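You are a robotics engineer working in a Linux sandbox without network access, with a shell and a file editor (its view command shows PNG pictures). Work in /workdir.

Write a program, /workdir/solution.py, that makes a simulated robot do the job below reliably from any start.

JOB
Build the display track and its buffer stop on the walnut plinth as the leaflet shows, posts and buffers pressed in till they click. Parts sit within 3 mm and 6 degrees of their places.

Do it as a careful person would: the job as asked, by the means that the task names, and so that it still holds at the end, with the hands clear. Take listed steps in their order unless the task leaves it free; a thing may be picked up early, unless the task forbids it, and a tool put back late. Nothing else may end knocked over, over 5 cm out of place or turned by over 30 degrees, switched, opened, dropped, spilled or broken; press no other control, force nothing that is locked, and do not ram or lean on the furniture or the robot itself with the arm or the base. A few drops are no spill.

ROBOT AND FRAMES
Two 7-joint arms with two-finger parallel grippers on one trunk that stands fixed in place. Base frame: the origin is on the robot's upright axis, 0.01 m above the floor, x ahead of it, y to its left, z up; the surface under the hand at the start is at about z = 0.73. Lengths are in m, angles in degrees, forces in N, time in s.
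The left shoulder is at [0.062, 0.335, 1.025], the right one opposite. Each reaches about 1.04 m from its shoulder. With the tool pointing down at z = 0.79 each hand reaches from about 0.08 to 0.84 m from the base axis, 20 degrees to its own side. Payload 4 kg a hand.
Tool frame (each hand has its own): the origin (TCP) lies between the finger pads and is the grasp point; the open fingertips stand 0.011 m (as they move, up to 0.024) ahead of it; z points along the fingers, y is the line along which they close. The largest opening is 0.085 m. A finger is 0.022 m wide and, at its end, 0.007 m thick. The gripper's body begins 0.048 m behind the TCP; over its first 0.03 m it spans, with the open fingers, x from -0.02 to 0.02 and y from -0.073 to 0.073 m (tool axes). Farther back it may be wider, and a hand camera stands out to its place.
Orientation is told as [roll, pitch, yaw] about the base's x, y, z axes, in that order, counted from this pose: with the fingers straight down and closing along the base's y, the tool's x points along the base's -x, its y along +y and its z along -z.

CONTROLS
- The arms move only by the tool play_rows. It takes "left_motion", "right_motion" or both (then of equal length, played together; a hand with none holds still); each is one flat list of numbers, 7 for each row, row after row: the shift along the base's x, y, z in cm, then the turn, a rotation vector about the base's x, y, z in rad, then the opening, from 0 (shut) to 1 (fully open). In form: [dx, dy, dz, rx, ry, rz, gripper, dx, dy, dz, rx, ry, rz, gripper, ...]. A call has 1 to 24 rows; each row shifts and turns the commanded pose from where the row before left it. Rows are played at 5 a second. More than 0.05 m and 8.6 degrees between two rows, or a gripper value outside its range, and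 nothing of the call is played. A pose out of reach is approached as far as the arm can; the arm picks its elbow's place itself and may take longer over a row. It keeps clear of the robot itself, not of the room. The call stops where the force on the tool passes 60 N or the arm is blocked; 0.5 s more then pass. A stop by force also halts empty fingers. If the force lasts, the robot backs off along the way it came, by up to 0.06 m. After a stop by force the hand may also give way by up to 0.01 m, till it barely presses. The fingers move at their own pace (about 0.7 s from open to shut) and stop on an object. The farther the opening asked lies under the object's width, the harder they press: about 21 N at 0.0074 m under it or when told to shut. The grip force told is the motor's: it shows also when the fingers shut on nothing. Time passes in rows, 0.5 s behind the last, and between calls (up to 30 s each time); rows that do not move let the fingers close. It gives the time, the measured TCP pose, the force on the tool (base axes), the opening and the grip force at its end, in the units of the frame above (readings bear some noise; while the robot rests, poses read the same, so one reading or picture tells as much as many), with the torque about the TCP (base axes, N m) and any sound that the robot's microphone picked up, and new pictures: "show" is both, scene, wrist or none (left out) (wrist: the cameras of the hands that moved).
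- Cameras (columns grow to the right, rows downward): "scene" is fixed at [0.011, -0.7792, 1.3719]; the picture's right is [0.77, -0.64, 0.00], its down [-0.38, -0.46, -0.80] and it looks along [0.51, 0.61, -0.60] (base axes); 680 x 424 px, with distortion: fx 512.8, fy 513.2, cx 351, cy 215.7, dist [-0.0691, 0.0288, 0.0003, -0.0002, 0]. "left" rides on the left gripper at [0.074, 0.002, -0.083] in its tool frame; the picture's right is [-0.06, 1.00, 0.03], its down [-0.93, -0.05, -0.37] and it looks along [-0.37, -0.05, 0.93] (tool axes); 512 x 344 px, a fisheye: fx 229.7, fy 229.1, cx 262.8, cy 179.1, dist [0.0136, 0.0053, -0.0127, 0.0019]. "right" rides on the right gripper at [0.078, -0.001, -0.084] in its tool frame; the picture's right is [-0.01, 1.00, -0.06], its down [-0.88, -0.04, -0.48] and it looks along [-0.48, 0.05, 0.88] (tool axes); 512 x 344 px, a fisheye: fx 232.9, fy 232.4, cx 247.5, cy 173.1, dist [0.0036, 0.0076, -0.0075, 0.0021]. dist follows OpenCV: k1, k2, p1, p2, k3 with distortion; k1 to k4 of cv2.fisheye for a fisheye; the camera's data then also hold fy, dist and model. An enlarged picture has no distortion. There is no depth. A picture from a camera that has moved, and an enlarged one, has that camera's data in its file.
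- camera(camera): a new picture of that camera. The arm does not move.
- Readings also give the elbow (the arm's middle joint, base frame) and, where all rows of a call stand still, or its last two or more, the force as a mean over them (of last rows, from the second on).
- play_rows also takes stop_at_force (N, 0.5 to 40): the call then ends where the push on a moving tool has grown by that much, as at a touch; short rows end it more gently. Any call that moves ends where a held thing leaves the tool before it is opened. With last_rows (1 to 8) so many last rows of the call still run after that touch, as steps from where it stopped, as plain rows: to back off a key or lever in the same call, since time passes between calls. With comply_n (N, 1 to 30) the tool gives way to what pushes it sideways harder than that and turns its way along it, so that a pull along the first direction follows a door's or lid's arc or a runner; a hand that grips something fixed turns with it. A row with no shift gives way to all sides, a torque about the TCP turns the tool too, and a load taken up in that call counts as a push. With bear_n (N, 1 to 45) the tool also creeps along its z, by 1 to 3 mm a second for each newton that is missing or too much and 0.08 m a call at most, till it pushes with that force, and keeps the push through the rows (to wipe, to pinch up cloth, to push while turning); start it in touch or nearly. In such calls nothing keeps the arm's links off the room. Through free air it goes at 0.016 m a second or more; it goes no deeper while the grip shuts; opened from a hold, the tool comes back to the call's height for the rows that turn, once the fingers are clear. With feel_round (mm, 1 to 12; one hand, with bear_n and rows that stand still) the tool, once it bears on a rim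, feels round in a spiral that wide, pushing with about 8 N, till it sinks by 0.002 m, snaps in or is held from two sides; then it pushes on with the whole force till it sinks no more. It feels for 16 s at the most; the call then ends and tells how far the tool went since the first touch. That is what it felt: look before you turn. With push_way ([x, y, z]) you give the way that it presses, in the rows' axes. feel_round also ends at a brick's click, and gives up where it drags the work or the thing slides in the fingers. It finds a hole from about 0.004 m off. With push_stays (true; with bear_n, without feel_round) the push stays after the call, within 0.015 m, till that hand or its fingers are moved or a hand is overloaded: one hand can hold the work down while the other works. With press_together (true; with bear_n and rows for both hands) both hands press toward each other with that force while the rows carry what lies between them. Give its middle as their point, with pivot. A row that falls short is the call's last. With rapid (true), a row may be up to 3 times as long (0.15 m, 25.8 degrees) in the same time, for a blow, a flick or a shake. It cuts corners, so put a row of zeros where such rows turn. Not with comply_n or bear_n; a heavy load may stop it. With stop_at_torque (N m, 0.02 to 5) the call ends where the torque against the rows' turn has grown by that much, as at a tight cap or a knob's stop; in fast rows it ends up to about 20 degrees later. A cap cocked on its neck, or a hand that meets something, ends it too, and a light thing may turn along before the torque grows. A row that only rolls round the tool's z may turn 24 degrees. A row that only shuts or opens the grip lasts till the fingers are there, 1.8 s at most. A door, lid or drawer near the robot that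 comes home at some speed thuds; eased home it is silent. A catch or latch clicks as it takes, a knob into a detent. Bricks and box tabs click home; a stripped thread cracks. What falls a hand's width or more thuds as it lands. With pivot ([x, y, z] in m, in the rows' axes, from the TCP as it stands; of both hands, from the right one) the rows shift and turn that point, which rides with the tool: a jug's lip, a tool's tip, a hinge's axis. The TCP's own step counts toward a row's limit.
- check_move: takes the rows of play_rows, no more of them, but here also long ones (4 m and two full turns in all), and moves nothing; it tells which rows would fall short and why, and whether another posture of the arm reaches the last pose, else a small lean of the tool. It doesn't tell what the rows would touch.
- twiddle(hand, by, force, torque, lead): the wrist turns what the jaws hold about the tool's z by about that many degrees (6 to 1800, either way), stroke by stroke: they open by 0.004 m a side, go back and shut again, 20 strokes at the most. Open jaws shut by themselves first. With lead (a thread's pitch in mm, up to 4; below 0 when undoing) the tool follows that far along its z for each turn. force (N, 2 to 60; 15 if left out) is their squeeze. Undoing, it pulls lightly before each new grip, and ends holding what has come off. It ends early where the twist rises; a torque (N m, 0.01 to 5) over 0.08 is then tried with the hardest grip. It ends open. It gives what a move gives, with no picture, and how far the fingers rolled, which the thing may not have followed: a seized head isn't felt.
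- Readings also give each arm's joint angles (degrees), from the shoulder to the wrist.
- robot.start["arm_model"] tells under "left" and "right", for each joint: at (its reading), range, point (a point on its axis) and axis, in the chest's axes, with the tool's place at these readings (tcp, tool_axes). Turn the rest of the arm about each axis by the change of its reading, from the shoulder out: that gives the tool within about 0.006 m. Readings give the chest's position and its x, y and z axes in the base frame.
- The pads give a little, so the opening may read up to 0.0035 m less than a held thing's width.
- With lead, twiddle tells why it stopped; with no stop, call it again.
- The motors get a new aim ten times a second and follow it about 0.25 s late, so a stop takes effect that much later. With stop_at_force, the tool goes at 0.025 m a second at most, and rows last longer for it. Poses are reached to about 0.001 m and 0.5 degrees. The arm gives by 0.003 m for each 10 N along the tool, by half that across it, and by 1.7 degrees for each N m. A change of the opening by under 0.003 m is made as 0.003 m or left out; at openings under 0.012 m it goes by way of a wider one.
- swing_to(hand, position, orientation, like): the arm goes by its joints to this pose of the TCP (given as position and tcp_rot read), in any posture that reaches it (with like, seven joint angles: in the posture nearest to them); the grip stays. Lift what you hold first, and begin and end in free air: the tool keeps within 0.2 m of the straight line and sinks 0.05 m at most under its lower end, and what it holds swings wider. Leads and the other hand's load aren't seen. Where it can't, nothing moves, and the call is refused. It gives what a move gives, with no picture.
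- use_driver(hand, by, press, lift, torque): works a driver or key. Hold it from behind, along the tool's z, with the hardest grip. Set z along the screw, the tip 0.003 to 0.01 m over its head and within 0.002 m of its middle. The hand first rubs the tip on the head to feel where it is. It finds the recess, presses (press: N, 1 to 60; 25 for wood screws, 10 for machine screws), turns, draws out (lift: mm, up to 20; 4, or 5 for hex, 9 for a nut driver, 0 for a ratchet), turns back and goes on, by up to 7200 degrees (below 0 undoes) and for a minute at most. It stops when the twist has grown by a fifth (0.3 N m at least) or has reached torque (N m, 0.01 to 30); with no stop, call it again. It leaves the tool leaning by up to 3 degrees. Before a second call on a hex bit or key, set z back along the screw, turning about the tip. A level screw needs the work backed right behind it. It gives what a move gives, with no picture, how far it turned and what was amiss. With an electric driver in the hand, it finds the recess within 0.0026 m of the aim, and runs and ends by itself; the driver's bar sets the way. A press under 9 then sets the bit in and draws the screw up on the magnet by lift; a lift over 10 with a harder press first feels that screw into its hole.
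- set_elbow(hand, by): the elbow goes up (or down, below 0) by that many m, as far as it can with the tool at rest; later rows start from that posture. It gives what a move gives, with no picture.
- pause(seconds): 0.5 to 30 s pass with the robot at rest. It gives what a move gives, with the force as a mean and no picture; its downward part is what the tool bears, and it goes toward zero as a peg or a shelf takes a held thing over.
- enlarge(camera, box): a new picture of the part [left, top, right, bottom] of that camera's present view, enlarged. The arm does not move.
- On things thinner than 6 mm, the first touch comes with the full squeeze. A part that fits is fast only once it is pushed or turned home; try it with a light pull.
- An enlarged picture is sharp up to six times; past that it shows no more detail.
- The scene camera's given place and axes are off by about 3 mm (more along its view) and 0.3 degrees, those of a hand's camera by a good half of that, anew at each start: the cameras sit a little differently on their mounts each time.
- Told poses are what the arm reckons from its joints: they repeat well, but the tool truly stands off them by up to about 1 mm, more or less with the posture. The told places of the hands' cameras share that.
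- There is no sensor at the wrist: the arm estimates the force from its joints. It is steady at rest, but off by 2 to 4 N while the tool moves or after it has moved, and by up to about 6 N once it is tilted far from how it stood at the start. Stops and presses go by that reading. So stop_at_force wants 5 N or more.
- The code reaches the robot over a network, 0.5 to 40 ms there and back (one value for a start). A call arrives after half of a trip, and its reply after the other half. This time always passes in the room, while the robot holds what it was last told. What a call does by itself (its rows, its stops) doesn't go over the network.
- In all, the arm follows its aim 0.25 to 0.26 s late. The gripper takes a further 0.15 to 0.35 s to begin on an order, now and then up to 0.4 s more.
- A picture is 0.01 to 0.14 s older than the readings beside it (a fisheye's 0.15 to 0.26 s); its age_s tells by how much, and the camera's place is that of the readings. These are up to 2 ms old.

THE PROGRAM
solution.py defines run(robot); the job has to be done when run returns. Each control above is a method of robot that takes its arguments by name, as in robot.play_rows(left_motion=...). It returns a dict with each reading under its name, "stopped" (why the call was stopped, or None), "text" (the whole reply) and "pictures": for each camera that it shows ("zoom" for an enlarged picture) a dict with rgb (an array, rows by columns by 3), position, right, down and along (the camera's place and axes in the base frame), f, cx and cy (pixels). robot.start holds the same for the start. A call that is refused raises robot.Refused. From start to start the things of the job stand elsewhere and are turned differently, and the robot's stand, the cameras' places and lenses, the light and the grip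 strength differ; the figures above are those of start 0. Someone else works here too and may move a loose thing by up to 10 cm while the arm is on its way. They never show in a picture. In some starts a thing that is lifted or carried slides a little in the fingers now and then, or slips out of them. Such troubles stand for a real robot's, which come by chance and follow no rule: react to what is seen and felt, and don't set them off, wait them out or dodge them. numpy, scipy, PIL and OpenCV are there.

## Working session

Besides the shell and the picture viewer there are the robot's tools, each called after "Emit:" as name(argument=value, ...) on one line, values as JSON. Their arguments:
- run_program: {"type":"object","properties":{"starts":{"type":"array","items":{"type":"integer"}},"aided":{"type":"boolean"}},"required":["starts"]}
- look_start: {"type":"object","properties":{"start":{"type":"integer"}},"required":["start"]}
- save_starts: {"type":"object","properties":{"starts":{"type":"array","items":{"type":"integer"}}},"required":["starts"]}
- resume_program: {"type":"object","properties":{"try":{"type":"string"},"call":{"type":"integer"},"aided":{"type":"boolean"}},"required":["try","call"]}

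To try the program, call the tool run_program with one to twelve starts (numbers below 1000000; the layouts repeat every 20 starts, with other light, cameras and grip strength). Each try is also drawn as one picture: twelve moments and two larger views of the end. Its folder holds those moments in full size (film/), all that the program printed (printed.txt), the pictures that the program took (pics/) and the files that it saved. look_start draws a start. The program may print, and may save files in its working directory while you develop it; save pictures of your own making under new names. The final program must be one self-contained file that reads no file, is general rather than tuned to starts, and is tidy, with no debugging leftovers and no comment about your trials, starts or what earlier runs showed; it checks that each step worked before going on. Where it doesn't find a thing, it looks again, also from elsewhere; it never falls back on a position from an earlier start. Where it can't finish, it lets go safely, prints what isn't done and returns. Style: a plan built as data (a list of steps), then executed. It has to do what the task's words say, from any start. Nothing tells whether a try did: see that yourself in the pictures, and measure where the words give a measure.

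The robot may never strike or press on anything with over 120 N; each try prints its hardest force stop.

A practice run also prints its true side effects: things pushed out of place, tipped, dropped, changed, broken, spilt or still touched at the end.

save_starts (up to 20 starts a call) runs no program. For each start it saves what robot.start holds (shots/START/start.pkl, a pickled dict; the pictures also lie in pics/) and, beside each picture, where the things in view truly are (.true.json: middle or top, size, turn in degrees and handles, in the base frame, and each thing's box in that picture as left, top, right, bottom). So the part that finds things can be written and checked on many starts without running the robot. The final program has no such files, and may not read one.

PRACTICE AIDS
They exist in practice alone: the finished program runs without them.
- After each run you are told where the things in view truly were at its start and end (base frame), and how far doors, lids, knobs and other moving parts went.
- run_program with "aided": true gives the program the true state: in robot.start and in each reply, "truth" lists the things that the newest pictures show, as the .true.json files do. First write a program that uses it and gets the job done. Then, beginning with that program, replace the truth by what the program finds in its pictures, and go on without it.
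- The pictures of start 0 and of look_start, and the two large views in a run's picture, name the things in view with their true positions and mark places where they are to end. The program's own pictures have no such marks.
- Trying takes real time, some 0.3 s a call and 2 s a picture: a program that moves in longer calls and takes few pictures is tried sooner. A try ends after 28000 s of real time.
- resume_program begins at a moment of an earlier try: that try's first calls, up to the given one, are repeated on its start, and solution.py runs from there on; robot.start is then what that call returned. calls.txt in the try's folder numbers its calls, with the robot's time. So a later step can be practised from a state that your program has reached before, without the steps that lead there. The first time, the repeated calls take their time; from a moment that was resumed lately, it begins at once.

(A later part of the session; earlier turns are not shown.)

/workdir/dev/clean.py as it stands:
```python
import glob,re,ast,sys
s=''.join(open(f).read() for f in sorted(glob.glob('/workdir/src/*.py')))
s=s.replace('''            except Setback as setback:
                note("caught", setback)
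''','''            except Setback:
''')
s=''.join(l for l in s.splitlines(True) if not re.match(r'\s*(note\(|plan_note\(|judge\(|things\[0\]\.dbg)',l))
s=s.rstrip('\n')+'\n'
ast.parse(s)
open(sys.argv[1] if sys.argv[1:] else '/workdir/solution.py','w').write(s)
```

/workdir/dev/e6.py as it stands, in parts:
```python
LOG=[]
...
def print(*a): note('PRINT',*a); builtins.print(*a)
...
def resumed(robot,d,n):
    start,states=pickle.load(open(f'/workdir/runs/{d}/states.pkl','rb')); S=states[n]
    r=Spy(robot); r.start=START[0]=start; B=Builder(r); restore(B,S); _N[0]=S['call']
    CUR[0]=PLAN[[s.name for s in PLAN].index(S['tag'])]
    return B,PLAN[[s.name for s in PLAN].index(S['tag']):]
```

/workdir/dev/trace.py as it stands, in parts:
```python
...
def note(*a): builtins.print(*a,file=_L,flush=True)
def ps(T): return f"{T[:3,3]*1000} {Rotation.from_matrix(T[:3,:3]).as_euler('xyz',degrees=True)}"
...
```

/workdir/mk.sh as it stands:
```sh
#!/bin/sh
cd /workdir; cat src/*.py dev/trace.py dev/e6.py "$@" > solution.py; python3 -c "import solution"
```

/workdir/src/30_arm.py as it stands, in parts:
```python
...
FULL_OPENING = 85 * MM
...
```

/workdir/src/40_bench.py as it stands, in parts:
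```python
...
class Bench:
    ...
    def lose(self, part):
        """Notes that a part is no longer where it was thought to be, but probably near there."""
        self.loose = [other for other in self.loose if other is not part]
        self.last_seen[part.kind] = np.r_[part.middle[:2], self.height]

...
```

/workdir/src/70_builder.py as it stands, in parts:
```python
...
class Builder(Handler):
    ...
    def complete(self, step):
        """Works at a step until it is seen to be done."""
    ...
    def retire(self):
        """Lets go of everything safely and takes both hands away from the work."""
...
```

```bash
cd /workdir && grep -n "STEP\|FOUND" runs/083_start205/trace.txt | head -20 | cut -c1-200; sed -n 1,110p src/30_arm.py; cat runs/084_start205/printed.txt | head
```

```text
80:STEP sleeper 1 call 105 state 0 cpu 43 rss 326 missing {}
106:STEP sleeper 2 call 124 state 1 cpu 48 rss 326 missing {}
132:STEP sleeper 3 call 143 state 2 cpu 52 rss 326 missing {}
159:STEP sleeper 4 call 163 state 3 cpu 56 rss 326 missing {}
185:STEP sleeper 5 call 182 state 4 cpu 59 rss 326 missing {}
215:STEP sleeper 6 call 205 state 5 cpu 62 rss 326 missing {}
242:STEP rail 1 call 226 state 6 cpu 65 rss 326 missing {}
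271:STEP rail 2 call 248 state 7 cpu 69 rss 326 missing {}
286:FOUND state 8
299:FOUND state 9
331:STEP post 1 call 325 state 10 cpu 119 rss 326 missing {}
403:STEP post 2 call 369 state 11 cpu 121 rss 326 missing {}
466:STEP beam call 411 state 12 cpu 123 rss 326 missing {}
521:STEP buffer 1 call 456 state 13 cpu 131 rss 326 missing {}
539:FOUND state 14
633:STEP buffer 2 call 540 state 15 cpu 149 rss 326 missing {}
652:FOUND state 16
745:STEP lantern call 625 state 17 cpu 164 rss 326 missing {}
# --------------------------------------------------------------------------
# Arms
# --------------------------------------------------------------------------

FULL_OPENING = 85 * MM
ELBOWS = (-45, -65, -25, -5)
JOINT_SLACK = np.array([5, 5, 5, 9, 5, 4, 7])


class Linkage:
    """An arm's kinematics, for postures with the elbow up and somewhat outward."""

    def __init__(self, model, chest):
        axes, points = unit(np.array(model["axis"])), np.array(model["point"]) + chest
        self.limits = np.array(model["range"])
        self._set_joints(axes, points)
        links = self.links(-np.array(model["at"]))
        self._set_joints(np.einsum("jab,jb->ja", links[:, :3, :3], axes),
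                         np.array([apply(link, point) for link, point in zip(links, points)]))
        self.tool = links[6] @ frame(np.array(model["tcp"]) + chest, np.array(model["tool_axes"]).T)
        self.shoulder = self.points[1]
        self.span = np.linalg.norm(self.points[5] - self.shoulder)

    def _set_joints(self, axes, points):
        self.axes, self.points = axes, points
        self.twists = np.zeros((7, 4, 4))
        self.twists[:, :3, :3] = np.cross(np.eye(3), axes[:, None])
        self.twists[:, :3, 3] = np.cross(points, axes)

    def links(self, joints):
        """How far each link has moved from the straight arm."""
        radians = np.radians(joints)[..., None, None]
        links = np.eye(4) + np.sin(radians) * self.twists + (1 - np.cos(radians)) * (self.twists @ self.twists)
        for j in range(1, 7):
            links[..., j, :, :] = links[..., j - 1, :, :] @ links[..., j, :, :]
        return links

    def wrist(self, pose):
        return apply(pose @ inverse(self.tool), self.points[5])

    def stretch(self, pose):
        return np.linalg.norm(self.wrist(pose) - self.shoulder) / self.span

    def postures(self, pose):
        """The joint angles, well inside their ranges, that give the pose: none or a few sets."""
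        if self.stretch(pose) > 0.995:
            return np.zeros((0, 7))
        wrist, free = self.wrist(pose), [0, 1, 3]
        swing = heading(wrist - self.shoulder) * np.sign(self.axes[0, 2])
        joints = np.array([[swing + 0.4 * elbow, 45, elbow, 80, 0, 0, 0] for elbow in ELBOWS], float)
        for _ in range(12):
            links = self.links(joints)
            points = np.einsum("kjab,jb->kja", links[..., :3, :3], self.points) + links[..., :3, 3]
            miss = wrist - points[:, 5]
            if np.abs(miss).max() < 0.5 * MM:
                break
            axes = np.einsum("kjab,jb->kja", links[..., :3, :3], self.axes)
            rates = np.cross(axes, points[:, 5:6] - points)[:, free]
            change = np.linalg.solve(rates @ rates.transpose(0, 2, 1) + 1e-5 * np.eye(3), rates @ miss[..., None])
            joints[:, free] += np.clip(np.degrees(change[..., 0]), -25, 25)
        basis = np.array([np.cross(self.axes[5], self.axes[4]), self.axes[5], self.axes[4]])
        rest = basis @ links[:, 3, :3, :3].transpose(0, 2, 1) @ pose[:3, :3] @ self.tool[:3, :3].T @ basis.T
        joints[:, 4:] = Rotation.from_matrix(rest).as_euler("ZYZ", degrees=True)
        joints[:, 6] *= np.sign(self.axes[4] @ self.axes[6])
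        inside = (joints > self.limits[:, 0] + JOINT_SLACK) & (joints < self.limits[:, 1] - JOINT_SLACK)
        return joints[inside.all(axis=1) & (np.linalg.norm(miss, axis=1) < 2 * MM)]


class Arm:
    """One arm with its gripper and camera."""

    def __init__(self, robot, hand):
        self.robot, self.hand = robot, hand
        self.side = 1 if hand == "left" else -1
        self.linkage = Linkage(robot.start["arm_model"][hand], np.array(robot.start["chest position"]))
        self.reading = robot.start
        self.aim = self.pose
        self.jaws = min(self.width, FULL_OPENING)
        self.mount = Mount()
        self.lens = robot.start["pictures"][hand]
        self.camera = inverse(self.pose) @ View(self.lens, self.mount, []).told
        self.wrist_shape = wrist_shape(self.camera[:3, 3])
        self.load = None
        self.dropped = None
        self.steady = True
        self.tare = self.force
        self.clicks = 0
        self.snags = []

    @property
    def pose(self):
        tilt = Rotation.from_euler("xyz", self.reading[self.hand + "_tcp_rot"], degrees=True)
        return frame(self.reading[self.hand + "_position"], tilt.as_matrix()) @ FINGERS_DOWN

    @property
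    def width(self):
        return self.reading[self.hand + "_gripper_width"]

    @property
    def force(self):
        return np.array(self.reading[self.hand + "_contact_force"])

    @property
    def joints(self):
        return np.array(self.reading[self.hand + "_joint angles"])

    def fingers(self, pose, opening):
        return Thing("fingers", finger_shape(max(0, round(opening / MM))), pose)

    def body(self, pose, opening):
[0.616, 0.1836, 0.7705] [-0.2, -15.1, 30.2] [-0.7, 1.8, 2.4] None
```

```bash
cd /workdir && cat src/40_bench.py; sed -n 140,170p src/50_planner.py; sed -n 325,375p src/50_planner.py
```

```text
# --------------------------------------------------------------------------
# The bench: what is known to stand where
# --------------------------------------------------------------------------

SLAB = Shape().block((0, 2000), (-1500, 1500), (-1000, 0))

# In the table's frame: the wall behind it, and the space over its far end, which belongs to another kit.
WALL = Shape().block((510, 2500), (-1000, 2000), (0, 1000))
OTHER_KIT = Shape().block((0, 490), (1070, 2000), (0, 110)).block((280, 490), (1070, 2000), (0, 450))


class Bench:
    """The plinth with what is built on it, the loose parts, and everything that must be left alone."""

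    def __init__(self, plinth, scale):
        self.plinth, self.scale = plinth, scale
        self.height = plinth.place[2] - 20 * MM * scale
        self.upright = plinth.pose[:3, 2]
        self.shapes = {name: kind.shape(scale) for name, kind in KINDS.items()}
        self.table = None
        self.fixtures = {}
        self.loose = []
        self.built = {}
        self.last_seen = {}
        self.dragged = []

    def sized(self, drawn):
        return frame(drawn[:3, 3] * self.scale * MM, drawn[:3, :3])

    def add(self, thing):
        """Notes a thing, unless something else is known to be in its place. A sleeper may lie in a pocket."""
        under = self.plinth.at(shifted(self.plinth.pose, -POCKET_DEPTH * MM * Z * (thing.kind == "sleeper")))
        others = [under, *self.things(but=self.plinth)]
        for points, depth in ((thing.shape.core(), 0), (thing.shape.skin(4 * MM), 1.5 * MM)):
            gaps = np.min([other.distance(apply(thing.pose, points)) for other in others], axis=0)
            if np.mean(gaps < -depth) > 0.15:
                return
        if KINDS[thing.kind].pinches:
            self.loose.append(thing)
        else:
            self.fixtures[thing.kind] = thing

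    def lose(self, part):
        """Notes that a part is no longer where it was thought to be, but probably near there."""
        self.loose = [other for other in self.loose if other is not part]
        self.last_seen[part.kind] = np.r_[part.middle[:2], self.height]

    def missing(self):
        """How many things of each kind are not accounted for."""
        return Counter([step.kind for step in PLAN] + STANDS) - Counter(t.kind for t in self.things())

    def slots(self, kind):
        """Things of that kind as they would stand in their stand."""
        stand, poses = SLOTS.get(kind, (None, []))
        return [Thing(kind, self.shapes[kind], self.fixtures[stand].pose @ self.sized(pose))
                for pose in poses if stand in self.fixtures]

    def seat(self, step):
        """Where the step's part belongs, given where the plinth or the part that takes it stands."""
        seat = self.plinth.pose @ self.sized(step.seat)
        if step.into:
            seat = self.part(step.into.name).pose @ inverse(self.seat(step.into)) @ seat
        return seat

    def way(self, step):
        return self.seat(step)[:3, :3] @ step.seat[:3, :3].T @ step.way

    def seated(self, step, short=0.0):
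        """The step's part as it stands in its seat, or that far short of it."""
        return Thing(step.kind, self.shapes[step.kind], shifted(self.seat(step), -short * self.way(step)))

    def back(self, step):
        """The point behind the step's seat where its push is taken."""
        return apply(self.seat(step), np.array(step.brace) * MM * self.scale)

    def on_post(self, post, spot):
        """Where a spot of a post's frame is; once the beam lies on the post, the beam tells."""
        pose = self.seat(replace(post, into=BEAM)) if BEAM.name in self.built else self.part(post.name).pose
        return apply(pose, spot * self.scale)

    def stoop(self, post):
        """How far a post's top leans towards the track."""
        return POST_TOP[0] * self.scale - apply(inverse(self.seat(post)), self.on_post(post, POST_TOP))[0]

    def part(self, name):
        return self.built[name].at(self.plinth.pose @ self.built[name].pose)

    def parts(self, but=None):
        return [self.part(name) for name in self.built if name != but]

    def mount(self, name, part):
        self.built[name] = part.at(inverse(self.plinth.pose) @ part.pose)

    def unmount(self, name, part, seen=True):
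        del self.built[name]
        self.lose(part)
        if seen:
            self.loose.append(part)

    def work(self, but=()):
        """The plinth and what is built on it, but for the named parts, as one thing standing flat on the table."""
        up = self.plinth.pose[:3, 2]
        pose = turned(self.plinth.pose, np.cross(up, self.upright), angle(up, self.upright))
        pose[2, 3] = self.height + 20 * MM * self.scale
        parts = [part for name, part in self.built.items() if name not in but]
        return Thing("work", Group([self.plinth.at(frame()), *parts]), pose)

    def things(self, but=None):
        things = [self.plinth, *self.parts(), *self.fixtures.values(), *self.loose]
        return [thing for thing in things if thing is not but]

    def spot(self, depth, aside):
        """The place on the table that far from its front and that far to the left of the plinth's middle."""
        middle = apply(inverse(self.table.pose), self.plinth.place)[1]
        return apply(self.table.pose, np.array([depth, middle + aside, 0]))

    def free_spots(self, part):
        """A few places with room for the part, well away from the table's edges; the best first."""
        spots = np.array([self.spot(x, y) for x in np.arange(0.08, 0.36, 0.02) for y in np.arange(-0.36, 0.35, 0.02)])
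        gaps = [thing.distance(spots + 5 * MM * Z) for thing in self.things(but=part)]
        gaps = np.min(gaps + [-self.table.distance(spots - 0.1 * Z)], axis=0) - KINDS[part.kind].length * MM / 2
        merits = np.minimum(gaps, 45 * MM) - 0.15 * np.linalg.norm(spots[:, :2] - (0.45, 0), axis=1)
        chosen = []
        for spot in spots[np.argsort(-merits)]:
            if all(np.linalg.norm(spot - other) > 0.12 for other in chosen):
                chosen.append(spot)
        return chosen[:4]

    def out_of_bounds(self):
        return [Thing("bounds", shape, self.table.pose) for shape in (WALL, OTHER_KIT)]

    def room(self, but=None, extra=()):
        """Everything a hand has to keep off."""
        return Room([Thing("table", SLAB, frame(self.height * Z)), *self.out_of_bounds(), *self.things(but), *extra])


class Room:
    """Things to keep clear of."""
    PLENTY = 20 * MM

    def __init__(self, things):
        self.things = things
        self.low = np.array([thing.corners.min(axis=0) for thing in things])
        self.high = np.array([thing.corners.max(axis=0) for thing in things])

    def gap_to(self, points, most=PLENTY, least=0):
        """The points' clearance; it is exact only between least and most."""
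        near = np.all((points.min(axis=0) < self.high + most) & (points.max(axis=0) > self.low - most), axis=1)
        for k in np.flatnonzero(near):
            close = points[points[:, 2] < self.high[k, 2] + most]
            close = close[np.all((close > self.low[k] - most) & (close < self.high[k] + most), axis=1)]
            if len(close):
                most = min(most, self.things[k].distance(close).min())
            if most < least:
                break
        return most

    def gap(self, arm, pose, opening, load=None):
        """The clearance of the arm and its load with the tool at that pose, up to PLENTY."""
        fingers, wrist = arm.body(pose, opening)
        gap = self.gap_to(apply(pose, fingers.shape.skin(4 * MM)))
        if gap > 0:
            gap = min(gap, self.gap_to(apply(pose, wrist.shape.skin(10 * MM)), 24 * MM) - 4 * MM)
        if gap > 0:
            forearm = np.linspace(arm.linkage.wrist(pose), arm.linkage.shoulder, 15)
            gap = min(gap, self.gap_to(forearm, 70 * MM) - 50 * MM)
        if gap > 0 and load:
            gap = self.gap_to(apply(pose @ load.pose, load.shape.skin(4 * MM)), gap)
        return gap




def plan_pinch(bench, arms, step, pinch):
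    """A hold with that pinch on a step's part in its seat."""
    seat, choice, spins = bench.seat(step), grasps(bench.scale, pinch), KINDS[step.kind].spins
    return cheapest([(hold.cost + 50 * apart(arm.pose, seat)[0], hold) for arm in arms
                     for hold in holds(arm, bench.room(), seat, choice, (10,), spins, EASY_LEAN).values()],
                    f"no hand can reach the {step.kind}")[0]


def plan_poke(arms, room, point, stroke=np.zeros(3)):
    """An arm and a tool pose that set the shut fingertips on a point from above, with most room for a stroke."""
    options, shifts = [], 5 * MM * Z + np.linspace(0, stroke, 1 + 8 * stroke.any())
    for arm, yaw, lean in itertools.product(arms, range(0, 360, 15), (0, -15, 15, -30, 30)):
        tip = np.array([11 * MM * np.sign(lean), 0, fingertip(0)])
        tool = frame(point) @ turn(Z, yaw) @ turn(Y, -lean) @ FINGERS_DOWN @ frame(-tip)
        free = list(itertools.takewhile(lambda shift: room.gap(arm, shifted(tool, shift), 0) > 3.5 * MM, shifts))
        if free:
            distance, degrees = apart(arm.pose, tool)
            cost = abs(lean) + 0.02 * degrees + 20 * distance - 4 * len(free)
            options.append((cost + strain(arm, [tool, backed(tool)]), arm, tool))
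    return cheapest(options, "no hand can reach there")


def plan_brace(arm, room, point, way):
    """A tool pose that sets the arm's shut fingertips against a point, to take a level push along that way."""
    options = []
    for yaw, lean, flip in itertools.product((0, -20, 20), (60, 52, 45), (180, 0)):
        tool = frame(point) @ turn(Z, heading(way) + yaw) @ turn(Y, lean) @ FINGERS_DOWN @ turn(Z, flip)
        corner = np.sign(np.round(-way @ tool[:3, :3], 1)) * (11 * MM, 7 * MM, fingertip(0))
        tool = tool @ frame(-corner)
        pose = shifted(part.pose, spot - np.r_[part.middle[:2], part.corners[:, 2].min()])
        tool = pose @ inverse(arm.load.pose)
        if room.gap(arm, shifted(tool, 8 * MM * Z), arm.width + 14 * MM, arm.load) > 2 * MM:
            cost += 20 * rank + 0.1 * abs(yaw) + 0.6 * angle(tool[:3, 2], -Z)
            options.append((cost + strain(arm, [tool, backed(tool)]), pose))
    return cheapest(options, f"there is no room for the {held.kind}")[0]


def drags(bench, part):
    """Short level shifts that bring a hemmed-in part to where a hand has room over it; the best first.

    They shun the places where a part was hemmed in before, and the directions in which this one would not budge.
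    """
    room, skin = Room(bench.things(but=part)), apply(part.pose, part.shape.skin(4 * MM))
    funnel = part.middle + Shape().lathe([(22, 0), (45, 40), (75, 85)]).corners
    in_vain = [shift for place, shift in bench.dragged if np.linalg.norm(part.middle - place) < 6 * MM]

    def cost(shift):
        brink = max(0, bench.table.distance(part.middle + shift - 0.1 * Z) + 60 * MM)
        away = max(0, np.linalg.norm((part.middle + shift)[:2] - (0.45, 0)) - 0.25)
        crowding = -room.gap_to(funnel + shift, 0, -1)
        traps = sum(np.linalg.norm(part.middle + shift - place) < 40 * MM for place, _ in bench.dragged)
        repeats = sum(angle(shift, earlier) < 25 for earlier in in_vain)
        return (50 * (brink + crowding) + 0.4 * (crowding > MM) + 0.2 * (traps + repeats) + 3 * away
                + abs(np.linalg.norm(shift) - 30 * MM))

    def free(shift):
        return room.gap_to(skin + shift + 2 * MM * Z, 0, -2 * MM) >= -2 * MM

    lines = [list(itertools.takewhile(free, np.outer(np.arange(5, 300, 5) * MM, turn(Z, yaw)[:3, 0])))
             for yaw in heading(part.pose[:3, 0]) + np.arange(0, 360, 15)]
    if not any(lines):
        raise Setback(f"the {part.kind} is wedged")
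    shifts = sorted((min(line, key=cost) for line in lines if line), key=cost)
    return [shift for shift in shifts if cost(shift) < cost(shifts[0]) + 0.3]


def plan_scoop(bench, arms, part):
    """A hold, its tool pose and a drag, with jaws that go round the whole of a small part, however it lies.

    If possible, one finger stands behind the part. The drag is cut short where the hand would have no room.
    """
    choice = grasps(bench.scale, Pinch(Y, KINDS[part.kind].length, [(0, 0, 0)], (-2, -5), (0, -4, 4, -8, 8)))
    feet = [frame(np.r_[part.middle[:2], part.corners[:, 2].min()]) @ turn(Z, yaw) for yaw in range(0, 180, 10)]
    room = bench.room(but=part)
    strokes = [(10 * rank - 150 * share - 4 * min(25, share * np.linalg.norm(shift) / MM), share * shift)
               for rank, shift in enumerate(drags(bench, part)) for share in (1, 0.75, 0.5, 0.25)]
    options = [(cost + hold.cost + 150 * abs(unit(shift) @ foot[:3, 0]), hold, hold.tool(foot), shift)
               for arm, foot in itertools.product(arms, feet)
               for hold in holds(arm, room, foot, choice, PICK_SLACKS, NONE, 20).values() for cost, shift in strokes]
    for _, hold, tool, shift in sorted(options, key=lambda option: option[0]):
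```

```bash
cd /workdir && cat > /tmp/res.py <<'X'
def run(robot):
    B,steps=resumed(robot,'083_start205',7)
    try:
        for a in B.arms:
            a.reading=robot.start; a.aim=a.pose; a.jaws=min(a.width,FULL_OPENING)
            print(a.hand,ps(a.pose),a.width)
        for p in list(B.bench.loose):
            if p.kind=='rail': print('lose',p.middle); B.bench.lose(p)
        for s in steps[:1]: B.complete(s)
        B.retire()
    except Exception as e: note(traceback.format_exc()); print("CRASH",repr(e)[:200])
    pickle.dump(LOG,open('seen.pkl','wb'))
X
./mk.sh /tmp/res.py && echo ok; cat runs/082_start205/printed.txt
```

```text
ok
rail 2: the fingers did not get hold of the part
rail 2: no rail could be taken the right way
rail 2: no rail could be taken the right way
rail 2: no rail could be taken the right way
rail 2: no rail could be taken the right way
rail 2: the rail sits askew in the fingers
```

Emit:
resume_program(try="082_start205", call=355)

```text
start 205: the program ran to its end; ended at 774 s after 131 calls; force stops 0; side effects: none; picture: runs/085_start205/film.png
truly, at the start (base frame, m): walnut track plinth middle [0.544, 0.127, 0.748], turned -76.0 degrees; oak sleeper middle [0.405, 0.362, 0.746], turned 25.0 degrees; oak sleeper middle [0.347, 0.36, 0.746], turned 37.0 degrees; oak sleeper middle [0.52, 0.533, 0.746], turned -125.0 degrees; oak sleeper middle [0.355, 0.537, 0.746], turned -65.0 degrees; oak sleeper middle [0.573, 0.456, 0.746], turned -45.0 degrees; oak sleeper middle [0.471, -0.16, 0.746], turned 77.0 degrees; black rail middle [0.629, 0.145, 0.747], turned 104.0 degrees; black rail middle [0.426, 0.126, 0.753], turned -86.0 degrees; red stop beam middle [0.382, 0.481, 0.745], turned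 -155.0 degrees; brass stop lantern middle [0.714, -0.076, 0.756], turned 102.0 degrees; buffer stop post middle [0.584, -0.14, 0.781], turned 104.0 degrees; buffer stop post middle [0.636, -0.127, 0.781], turned 105.0 degrees; black buffer middle [0.507, -0.065, 0.746], turned 6.0 degrees; black buffer middle [0.708, -0.132, 0.746], turned -50.0 degrees; walnut valve chest middle [0.486, 0.68, 0.758], turned -48.0 degrees
truly, at the end (base frame, m): walnut track plinth middle [0.543, 0.127, 0.748], turned -76.0 degrees; oak sleeper middle [0.511, 0.257, 0.761], turned 104.0 degrees; oak sleeper middle [0.562, 0.053, 0.761], turned 104.0 degrees; oak sleeper middle [0.532, 0.175, 0.761], turned -76.0 degrees; oak sleeper middle [0.542, 0.135, 0.761], turned 104.0 degrees; oak sleeper middle [0.521, 0.216, 0.761], turned -76.0 degrees; oak sleeper middle [0.552, 0.094, 0.761], turned 104.0 degrees; black rail middle [0.504, 0.145, 0.771], turned -76.0 degrees; black rail middle [0.57, 0.161, 0.771], turned -76.0 degrees; red stop beam middle [0.382, 0.481, 0.745], turned -155.0 degrees; brass stop lantern middle [0.714, -0.076, 0.756], turned 102.0 degrees; buffer stop post middle [0.584, -0.14, 0.781], turned 104.0 degrees; buffer stop post middle [0.636, -0.127, 0.781], turned 105.0 degrees; black buffer middle [0.507, -0.065, 0.746], turned 6.0 degrees; black buffer middle [0.708, -0.132, 0.746], turned -50.0 degrees; black pin cap middle [0.315, 0.614, 0.746], turned -137.0 degrees
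left [637.1 265.5 971.3] [174.6  -9.3 -89. ] 0.0851
right [ 320.  -499.7  977. ] [180.   -0.1  90.1] 0.0221
lose [0.63 0.14 0.75]
rail 2: the rail sits askew in the fingers
```

```bash
cd /workdir && cut -c1-260 runs/085_start205/trace.txt | grep -v "^J " | head -150
```

```text
PRINT left [637.1 265.5 971.3] [174.6  -9.3 -89. ] 0.0851
PRINT right [ 320.  -499.7  977. ] [180.   -0.1  90.1] 0.0221
PRINT lose [0.63 0.14 0.75]
STEP rail 2 call 248 state 0 cpu 1 rss 122 missing {'rail': 1}
  #250 t542 l n4 d[ 17.72 -49.41   0.19]  -> [655.4 216.6 971.1] F[ 0.1  1.8 -0.5] w85.1 g0.1 J7 74.6 E[0.38 0.35 1.3 ] | 
FOUND state 1
PLAN none ['[612.32 195.32 742.1 ] [ 77.87   0.28 101.78]']
  #257 t557 l n7 d[0. 0. 0.]  -> [655.4 216.6 971.2] F[ 0.   1.8 -0.5] w0.0 g67.6 J7 74.6 E[0.38 0.35 1.3 ] | 
  #259 t560 l n13 d[ -38.62  -24.16 -175.24]  -> [616.6 192.3 796.3] F[ 0.  -0.7 -1.4] w0.0 g67.8 J7 110.8 E[0.37 0.32 1.31] | 
  #260 t561 l n2 d[  0.18   0.14 -10.34]  -> [617.2 192.3 786.1] F[-0.6 -0.7 -1.6] w0.0 g67.7 J7 110.0 E[0.37 0.32 1.31] | 
  #261 t564 l n16 d[  0.   0. -30.] {'stop_at_force': 6} -> [618.1 192.4 771. ] F[ 0.  -0.4 -0.6] w0.0 g67.2 J7 108.8 E[0.38 0.32 1.3 ] | stopped in row 11 (left hand): FORCE's line, as far along as the tool got
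  #262 t566 l n6 d[-0.56 -9.98 -1.5 ] {'stop_at_force': 18} -> [616.7 182.5 770.4] F[0.  1.1 0.7] w0.0 g67.4 J7 107.8 E[0.38 0.31 1.3 ] | 
  #263 t567 l n4 d[ 0.  0. 45.]  -> [616.9 182.6 814.1] F[-0.3 -0.7  0.2] w0.0 g67.9 J7 111.6 E[0.36 0.32 1.32] | 
  #265 t570 l n13 d[ 20.88  83.87 157.39]  -> [637.1 266.  971.7] F[ 1.4  0.3 -0.2] w0.0 g67.8 J7 79.5 E[0.36 0.39 1.32] | 
  #266 t573 l n7 d[0. 0. 0.]  -> [637.1 266.  971.9] F[ 1.4  0.4 -0.2] w84.8 g0.0 J7 79.5 E[0.36 0.39 1.32] | 
FOUND state 2
PLAN none ['[612.37 194.65 742.06] [ 78.15  -0.43 101.71]']
  #273 t587 l n7 d[0. 0. 0.]  -> [637.1 266.  971.9] F[ 1.5  0.2 -0.2] w0.0 g63.1 J7 79.5 E[0.36 0.39 1.32] | 
  #275 t590 l n13 d[ -20.    -66.06 -175.56]  -> [617.5 199.6 795.6] F[-0.4 -0.6 -0.5] w0.0 g62.8 J7 111.9 E[0.37 0.32 1.31] | 
  #276 t591 l n2 d[-0.4   0.34 -9.26]  -> [617.2 200.7 786.6] F[-0.4 -0.9 -0.2] w0.0 g63.9 J7 111.0 E[0.37 0.32 1.31] | 
  #277 t594 l n16 d[  0.   0. -30.] {'stop_at_force': 6} -> [617.9 200.6 771.5] F[-0.3 -1.2  0.5] w0.0 g63.0 J7 109.8 E[0.38 0.32 1.3 ] | stopped in row 12 (left hand): FORCE's line, as far along as the tool got
  #278 t600 l n24 d[-18.58  89.62  -1.5 ] {'stop_at_force': 18} -> [599.3 290.6 771.1] F[ 0.  -3.6  2.7] w0.0 g63.1 J7 114.9 E[0.36 0.38 1.32] | 
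  #279 t605 l n24 d[-19.39  93.52   0.  ] {'stop_at_force': 18} -> [579.4 383.4 770.7] F[-0.1 -2.1  3. ] w0.0 g63.4 J7 123.6 E[0.34 0.44 1.33] | 
  #280 t606 l n4 d[-1.62  7.79  0.  ] {'stop_at_force': 18} -> [578.  390.9 770.5] F[ 0.4 -2.   2.6] w0.0 g63.1 J7 124.4 E[0.33 0.44 1.32] | 
  #281 t608 l n4 d[ 0.  0. 45.]  -> [577.7 391.2 814.9] F[-0.7  0.1 -1. ] w0.0 g62.9 J7 129.7 E[0.3  0.45 1.34] | 
  #283 t611 l n13 d[  60.13 -125.4   156.59]  -> [638.  265.9 971.3] F[0.3 0.9 0.4] w0.0 g63.5 J7 78.4 E[0.36 0.39 1.31] | 
  #284 t614 l n7 d[0. 0. 0.]  -> [637.9 265.9 971.4] F[0.3 0.8 0.4] w85.1 g0.0 J7 78.4 E[0.36 0.39 1.31] | 
FOUND state 3
PLAN none ['[601.   267.76 742.08] [ 92.29   0.69 101.77]']
  #291 t630 l n7 d[0. 0. 0.]  -> [637.9 265.9 971.4] F[0.3 0.9 0.4] w0.0 g62.8 J7 78.4 E[0.36 0.39 1.31] | 
  #293 t632 l n8 d[ -37.63    5.81 -177.48]  -> [600.9 271.9 793.6] F[-1.4 -0.4  1. ] w0.0 g63.0 J7 69.5 E[0.38 0.36 1.3 ] | 
  #294 t633 l n2 d[-0.63 -0.19 -9.68]  -> [600.2 272.  784.1] F[-0.1 -0.1 -0.4] w0.0 g63.1 J7 69.3 E[0.38 0.36 1.3 ] | 
  #295 t636 l n16 d[  0.   0. -30.] {'stop_at_force': 6} -> [600.8 272.2 769.4] F[-0.3  0.8  0.9] w0.0 g63.9 J7 68.5 E[0.38 0.36 1.29] | stopped in row 10 (left hand): FORCE's line, as far along as the tool got
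  #296 t641 l n24 d[-18.16  87.16  -1.5 ] {'stop_at_force': 18} -> [582.2 358.9 769.5] F[-0.5 -4.4  5.2] w0.0 g76.4 J7 76.4 E[0.37 0.42 1.3 ] | 
  #297 t644 l n10 d[-6.32 30.32  0.  ] {'stop_at_force': 18} -> [575.8 389.5 769.6] F[-0.2 -2.6  5.5] w0.0 g77.0 J7 79.2 E[0.36 0.44 1.3 ] | 
  #298 t645 l n4 d[ 0.  0. 45.]  -> [575.9 389.8 813.1] F[ 0.3  0.4 -1.3] w0.0 g62.7 J7 80.6 E[0.34 0.43 1.32] | 
  #300 t647 l n8 d[ 50.57 -50.9  158.39]  -> [625.7 338.9 971.6] F[-0.7  0.7  0.5] w0.0 g62.6 J7 85.3 E[0.34 0.43 1.32] | 
  #301 t650 l n7 d[0. 0. 0.]  -> [625.7 339.  971.5] F[-0.7  0.7  0.5] w85.1 g0.1 J7 85.3 E[0.34 0.43 1.32] | 
FOUND state 4
PLAN rail at [576.37 360.24 742.61] up [-0.01  0.98  0.19] left lean 2 c67 -> right lean 0 c17 MEET [520.97  -7.63 813.6 ] 
  #305 t659 l n6 d[0. 0. 0.]  -> [625.7 339.  971.5] F[-0.6  0.7  0.5] w31.2 g0.0 J7 85.3 E[0.34 0.43 1.32] | 
  #307 t665 l n24 d[-94.55  51.31 -98.56]  -> [531.5 389.3 872.2] F[-0.1  0.  -0.7] w31.2 g0.1 J7 -47.0 E[0.3  0.34 1.37] | 
  #308 t667 l n10 d[ 39.39  12.22 -63.47]  -> [571.  401.4 809. ] F[ 1.2 -0.4 -0.9] w31.2 g0.0 J7 -77.1 E[0.36 0.31 1.32] | 
  fit1 rail 0.65 moved [-0.56  0.41  0.25] [-0.31 -1.56  0.18]
  #310 t668 l n2 d[ -2.64   0.39 -15.16]  -> [568.9 401.7 793.5] F[ 0.6 -0.4  0.8] w31.2 g0.1 J7 -75.6 E[0.36 0.32 1.32] | 
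  #311 t670 l n1 d[ -1.25   0.51 -29.18] {'stop_at_force': 8} -> [567.6 401.9 764.6] F[-0.4 -0.5 -0.4] w31.2 g0.0 J7 -74.5 E[0.38 0.32 1.3 ] | 
  #312 t672 l n5 d[0. 0. 0.]  -> [567.5 401.9 764.8] F[-0.8 -0.5  2.1] w17.3 g86.6 J7 -74.4 E[0.38 0.32 1.3 ] | 
  #313 t674 l n6 d[ 0.  0. 45.]  -> [567.8 401.5 809.9] F[-0.2  0.4 -0.9] w17.3 g87.0 J7 -76.1 E[0.35 0.31 1.33] | 
  #314 t675 r n4 d[0. 0. 0.]  -> [ 320.1 -499.7  977. ] F[ 1.6 -0.5  0.7] w22.1 g0.1 J7 123.0 E[ 0.09 -0.36  1.44] | 
  #316 t681 l n24 d[  -2.17 -408.07   19.66]  -> [565.7  -6.5 830.1] F[-0.7  0.7 -0.8] w17.3 g86.1 J7 19.2 E[0.43 0.34 1.23] | 
  #317 t681 l n1 d[0. 0. 0.]  -> [565.6  -6.6 829.8] F[-0.8  0.6 -0.7] w17.3 g86.6 J7 19.2 E[0.43 0.34 1.23] | 
  #319 t685 r n17 d[ 184.12  446.03 -114.41]  -> [504.7 -53.6 862.8] F[-0.5 -2.1  1.2] w22.1 g0.1 J7 154.7 E[ 0.35 -0.47  1.3 ] | 
  fit2 rail 0.58 moved [ 0.44  0.12 -1.16] [ 0.55  1.59 -1.62]
  fit3 rail 0.66 moved [-0.11 -1.74 -3.16] [ 0.57  1.6  -1.48]
  fit4 rail 0.30 moved [0.25 0.55 0.7 ] [-0.49 -0.72  0.96]
  #322 t686 r n2 d[  3.65   8.13 -13.53]  -> [508.2 -46.4 849. ] F[-0.6 -0.9  0.6] w22.1 g0.0 J7 153.8 E[ 0.36 -0.46  1.29] | 
  #323 t688 r n1 d[  6.85  20.81 -21.18] {'stop_at_force': 8} -> [515.1 -25.1 828.2] F[-0.9 -0.7  0.5] w22.1 g0.1 J7 153.1 E[ 0.38 -0.44  1.27] | 
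  #324 t690 r n4 d[0. 0. 0.]  -> [514.6 -23.3 829.8] F[-0.2  1.9  4.4] w8.3 g86.7 J7 153.3 E[ 0.38 -0.44  1.27] | 
  #325 t692 l n4 d[0. 0. 0.]  -> [566.   -6.6 829.6] F[-0.9  1.9 -1.1] w29.6 g0.5 J7 19.2 E[0.43 0.34 1.23] | 
  #326 t694 l n6 d[10.92 29.81 31.89]  -> [576.4  23.1 861.5] F[-0.3  0.8 -0.6] w29.6 g0.0 J7 18.7 E[0.42 0.36 1.24] | 
  #328 t698 l n19 d[-256.4  476.9  117.1]  -> [319.7 500.7 979.1] F[-0.6  0.1  1. ] w29.6 g0.1 J7 118.9 E[0.07 0.38 1.44] | 
  #330 t702 r n17 d[ -7.14 171.03  -3.83]  -> [508.5 145.7 824. ] F[0.2 1.2 0.1] w7.7 g86.7 J7 61.6 E[ 0.29 -0.06  1.24] | 
  fit5 work 0.66 moved [-1.23 -0.65  0.1 ] [ 0.09  0.19 -0.14]
  fit6 rail 0.21 moved [ 0.54  0.1  -0.  ] [ 0.04  0.03 -0.24]
  fit7 rail 0.18 moved [ 0.82 -0.46 -0.05] [-0.    0.03 -0.21]
  fit8 rail 0.20 moved [ 0.9  -1.09  0.52] [ 1.01  0.28 -0.21]
  #332 t703 r n1 d[0. 0. 0.]  -> [508.6 145.8 824.3] F[0.3 1.2 0.1] w7.7 g86.0 J7 61.6 E[ 0.29 -0.06  1.24] | 
PRINT rail 2: the rail sits askew in the fingers
  #333 t704 l n1 d[0. 0. 0.]  -> [319.4 501.2 979.1] F[-0.5  0.2  0.3] w29.6 g0.1 J7 118.9 E[0.07 0.38 1.44] | 
  #334 t705 r n1 d[0. 0. 0.]  -> [508.6 145.8 824.3] F[0.2 1.2 0.1] w7.7 g86.7 J7 61.6 E[ 0.29 -0.06  1.24] | 
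  #336 t708 r n13 d[ -14.91 -353.95   -7.88]  -> [ 492.4 -208.7  817. ] F[ 0.5 -0.5  0.9] w7.7 g86.1 J7 96.1 E[ 0.29 -0.24  1.36] | 
  #337 t712 r n19 d[  1.29   0.55 -55.58] {'stop_at_force': 6} -> [ 493.9 -208.5  771. ] F[ 1.1 -1.4  0.9] w7.7 g86.9 J7 97.0 E[ 0.32 -0.24  1.34] | stopped in row 18 (right hand): FORCE's line, as far along as the tool got
  #338 t714 r n4 d[0. 0. 0.]  -> [ 493.9 -208.5  771. ] F[ 1.2 -1.5  0.6] w22.1 g0.5 J7 97.0 E[ 0.32 -0.24  1.34] | 
  #339 t716 r n6 d[ 0.36 -0.15 45.  ]  -> [ 495.  -208.6  815.5] F[ 0.8 -0.2 -0.8] w22.1 g0.2 J7 95.7 E[ 0.3  -0.25  1.36] | 
  #341 t719 r n14 d[-175.  -291.4  163.1]  -> [ 319.3 -500.8  979.1] F[1.5 0.  0.6] w22.1 g0.1 J7 126.3 E[ 0.09 -0.34  1.44] | 
  #343 t723 l n14 d[ 250.17 -306.83   12.74]  -> [568.9 193.6 992. ] F[-0.2  1.5  0.2] w29.6 g0.0 J7 65.7 E[0.32 0.38 1.35] | 
  #344 t725 l n6 d[0. 0. 0.]  -> [568.9 193.8 992.1] F[-0.1  1.5  0.2] w85.1 g0.1 J7 65.7 E[0.32 0.38 1.35] | 
  fit9 work 0.83 moved [ 0.14 -0.7  -0.33] [0.11 0.04 0.01]
STEP rail 2 call 345 state 5 cpu 47 rss 248 missing {'rail': 1}
  #347 t729 l n14 d[-248.9  306.2  -13.5]  -> [320.2 499.7 979.2] F[1.2 0.3 0. ] w85.1 g0.1 J7 118.4 E[0.07 0.38 1.44] | 
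  #349 t732 r n11 d[198.08 232.08  -3.79]  -> [ 518.  -267.8  974.8] F[ 0.8 -1.7 -0.3] w22.1 g0.0 J7 94.2 E[ 0.25 -0.3   1.4 ] | 
  #350 t734 r n6 d[0. 0. 0.]  -> [ 518.  -268.   974.9] F[ 0.7 -1.6 -0.3] w85.1 g0.1 J7 94.3 E[ 0.25 -0.3   1.4 ] | 
FOUND state 6
PLAN rail at [ 493.13 -208.81  747.04] up [0.   0.03 1.  ] right lean 2 c14 -> right lean 0 c17  
  #354 t742 r n6 d[0. 0. 0.]  -> [ 517.3 -267.8  975.5] F[ 0.8 -0.4  0.3] w21.6 g0.2 J7 94.2 E[ 0.25 -0.3   1.4 ] | 
  #356 t744 r n8 d[ -22.16   59.49 -159.22]  -> [ 494.8 -208.4  816.2] F[ 0.  -0.4  0.5] w21.6 g0.0 J7 95.5 E[ 0.3  -0.24  1.36] | 
  fit10 rail 0.77 moved [ 0.32  0.06 -0.41] [-0.25 -0.07 -0.03]
  #358 t745 r n2 d[ -0.18   0.19 -15.41]  -> [ 494.6 -208.8  800.6] F[ 2.8 -0.1  1. ] w21.6 g0.1 J7 95.5 E[ 0.31 -0.24  1.35] | 
  #359 t746 r n1 d[ -0.47   0.33 -29.71] {'stop_at_force': 8} -> [ 494.8 -208.4  771.3] F[ 0.5 -0.6  0.3] w21.6 g0.1 J7 95.7 E[ 0.32 -0.24  1.34] | 
  #360 t748 r n4 d[0. 0. 0.]  -> [ 494.8 -208.4  771.4] F[ 0.4 -0.6  0.5] w7.7 g86.4 J7 95.7 E[ 0.32 -0.24  1.34] | 
  #361 t750 r n6 d[ 0.  0. 45.]  -> [ 494.5 -207.7  816.8] F[ 0.2  0.6 -1.1] w7.7 g87.0 J7 95.7 E[ 0.3  -0.24  1.36] | 
  #363 t753 r n13 d[ 10.16 352.11   9.6 ]  -> [504.4 144.  826. ] F[ 0.3  0.4 -0.2] w7.7 g86.8 J7 62.0 E[ 0.29 -0.06  1.25] | 
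  fit11 work 0.78 moved [0.17 0.89 0.65] [ 0.16  0.18 -0.02]
  fit12 rail 0.71 moved [0.97 0.24 0.16] [ 0.38  0.13 -0.06]
  #365 t755 r n4 d[ -0.73   0.78 -17.06]  -> [503.8 145.  809.5] F[ 1.3 -0.2  0.4] w7.7 g86.7 J7 61.8 E[ 0.29 -0.05  1.24] | 
  fit13 work 0.77 moved [-0.36 -0.37  0.47] [ 0.12  0.17 -0.03]
  fit14 rail 0.67 moved [-0.23 -0.06 -0.07] [0.37 0.08 0.05]
  #367 t756 r n2 d[-0.09 -0.02 -3.29]  -> [503.8 144.8 806.1] F[ 1.2 -0.1  1.5] w7.7 g86.5 J7 61.8 E[ 0.29 -0.05  1.24] | 
lined 9.711131475665772 [ 0.1  -0.2   9.6   4.83 -2.35 -1.7 ]
  #368 t757 r n2 d[-0.1   0.19 -1.89]  -> [503.6 144.7 804.5] F[ 0.1 -0.4  0.9] w7.7 g86.9 J7 62.2 E[ 0.29 -0.05  1.24] | 
lined 7.711131475665771 [-0.09 -0.34  8.    3.15 -2.75  7.03]
  #369 t759 r n7 d[ -0.01   0.02 -12.  ] {'stop_at_force': 7} -> [503.7 145.1 795.1] F[-0.2 -2.   4.7] w7.7 g86.8 J7 62.3 E[ 0.29 -0.05  1.24] | 
missing -1.4002112743283726
  #370 t761 r n4 d[0. 0. 0.]  -> [503.6 145.  795.1] F[ 0.8 -0.6  0.1] w14.7 g0.0 J7 62.2 E[ 0.29 -0.05  1.24] | 
  #371 t763 r n6 d[-0.22  0.2  45.  ]  -> [503.  145.9 836.9] F[2.  0.9 0.6] w14.7 g0.1 J7 61.5 E[ 0.29 -0.06  1.25] | 
  #373 t765 r n7 d[ 22.77 -63.74 120.93]  -> [525.9  82.3 957.8] F[ 0.9 -0.7  1. ] w14.7 g0.1 J7 57.5 E[ 0.3  -0.14  1.31] | 
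  #374 t768 r n6 d[0. 0. 0.]  -> [525.9  82.4 957.8] F[ 0.9 -0.7  1.1] w85.1 g0.0 J7 57.5 E[ 0.3  -0.14  1.31] | 
  fit15 work 0.77 moved [0.12 0.06 0.27] [0.24 0.24 0.15]
  fit16 rail 0.77 moved [-0.28  0.   -0.18] [-0.05  0.34  0.04]
  fit17 rail 0.78 moved [-0.37  0.03 -0.33] [-0.21  0.88  0.05]
seen rail 2 [-0.11 -0.35 -0.33] [-0.91  0.01  0.05] short 0.1 off 0.6
  #376 t769 l n1 d[0. 0. 0.]  -> [320.5 499.7 979.2] F[0.2 0.9 0. ] w85.1 g0.1 J7 118.4 E[0.08 0.38 1.44] | 
  #377 t770 r n1 d[0. 0. 0.]  -> [525.9  82.4 957.8] F[ 0.9 -0.8  1. ] w85.1 g0.0 J7 57.5 E[ 0.3  -0.14  1.31] | 
  #379 t774 r n21 d[-205.9 -582.4   20.8]  -> [ 320.9 -501.5  979.4] F[ 0.8  1.3 -0.2] w85.1 g0.1 J7 127.3 E[ 0.1  -0.34  1.44] | 
```

```bash
cd /workdir && cp -r src src_bak085 && python3 dev/clean.py && wc -l solution.py && cp solution.py dev/clean_086.py && diff dev/clean_081.py solution.py | head -80; awk 'length>120' solution.py | wc -l; grep -n "note(\|pickle\|open(" solution.py | head
```

```text
2664 solution.py
1056a1057
>         self.dragged = []
1352,1354c1353,1355
< def plan_poke(arms, room, point):
<     """An arm and a tool pose that set the shut fingertips on a point from above."""
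<     options = []
---
> def plan_poke(arms, room, point, stroke=np.zeros(3)):
>     """An arm and a tool pose that set the shut fingertips on a point from above, with most room for a stroke."""
>     options, shifts = [], 5 * MM * Z + np.linspace(0, stroke, 1 + 8 * stroke.any())
1358,1360c1359,1363
<         if room.gap(arm, shifted(tool, 5 * MM * Z), 0) > 3.5 * MM:
<             options.append((abs(lean) + strain(arm, [tool, backed(tool)]) + 0.02 * apart(arm.pose, tool)[1]
<                             + 20 * apart(arm.pose, tool)[0], arm, tool))
---
>         free = list(itertools.takewhile(lambda shift: room.gap(arm, shifted(tool, shift), 0) > 3.5 * MM, shifts))
>         if free:
>             distance, degrees = apart(arm.pose, tool)
>             cost = abs(lean) + 0.02 * degrees + 20 * distance - 4 * len(free)
>             options.append((cost + strain(arm, [tool, backed(tool)]), arm, tool))
1534c1537,1540
<     """Short level shifts that bring a hemmed-in part to where a hand has room over it; the best first."""
---
>     """Short level shifts that bring a hemmed-in part to where a hand has room over it; the best first.
> 
>     They shun the places where a part was hemmed in before, and the directions in which this one would not budge.
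>     """
1536a1543
>     in_vain = [shift for place, shift in bench.dragged if np.linalg.norm(part.middle - place) < 6 * MM]
1542c1549,1552
<         return 50 * (brink + crowding) + 0.4 * (crowding > MM) + 3 * away + abs(np.linalg.norm(shift) - 30 * MM)
---
>         traps = sum(np.linalg.norm(part.middle + shift - place) < 40 * MM for place, _ in bench.dragged)
>         repeats = sum(angle(shift, earlier) < 25 for earlier in in_vain)
>         return (50 * (brink + crowding) + 0.4 * (crowding > MM) + 0.2 * (traps + repeats) + 3 * away
>                 + abs(np.linalg.norm(shift) - 30 * MM))
2202c2212
<     def poke(self, point):
---
>     def poke(self, point, stroke=np.zeros(3)):
2204c2214
<         arm, tool = plan_poke(self.arms, self.bench.room(), point)
---
>         arm, tool = plan_poke(self.arms, self.bench.room(), point, stroke)
2219c2229,2230
<         arm = self.poke(skin[np.argmax(skin[:, 2] - 0.5 * aside)])
---
>         self.bench.dragged.append((part.middle, shift))
>         arm = self.poke(skin[np.argmax(skin[:, 2] - 0.5 * aside)], shift)
2227a2239
>         self.bench.dragged.append((part.middle, shift))
0
```

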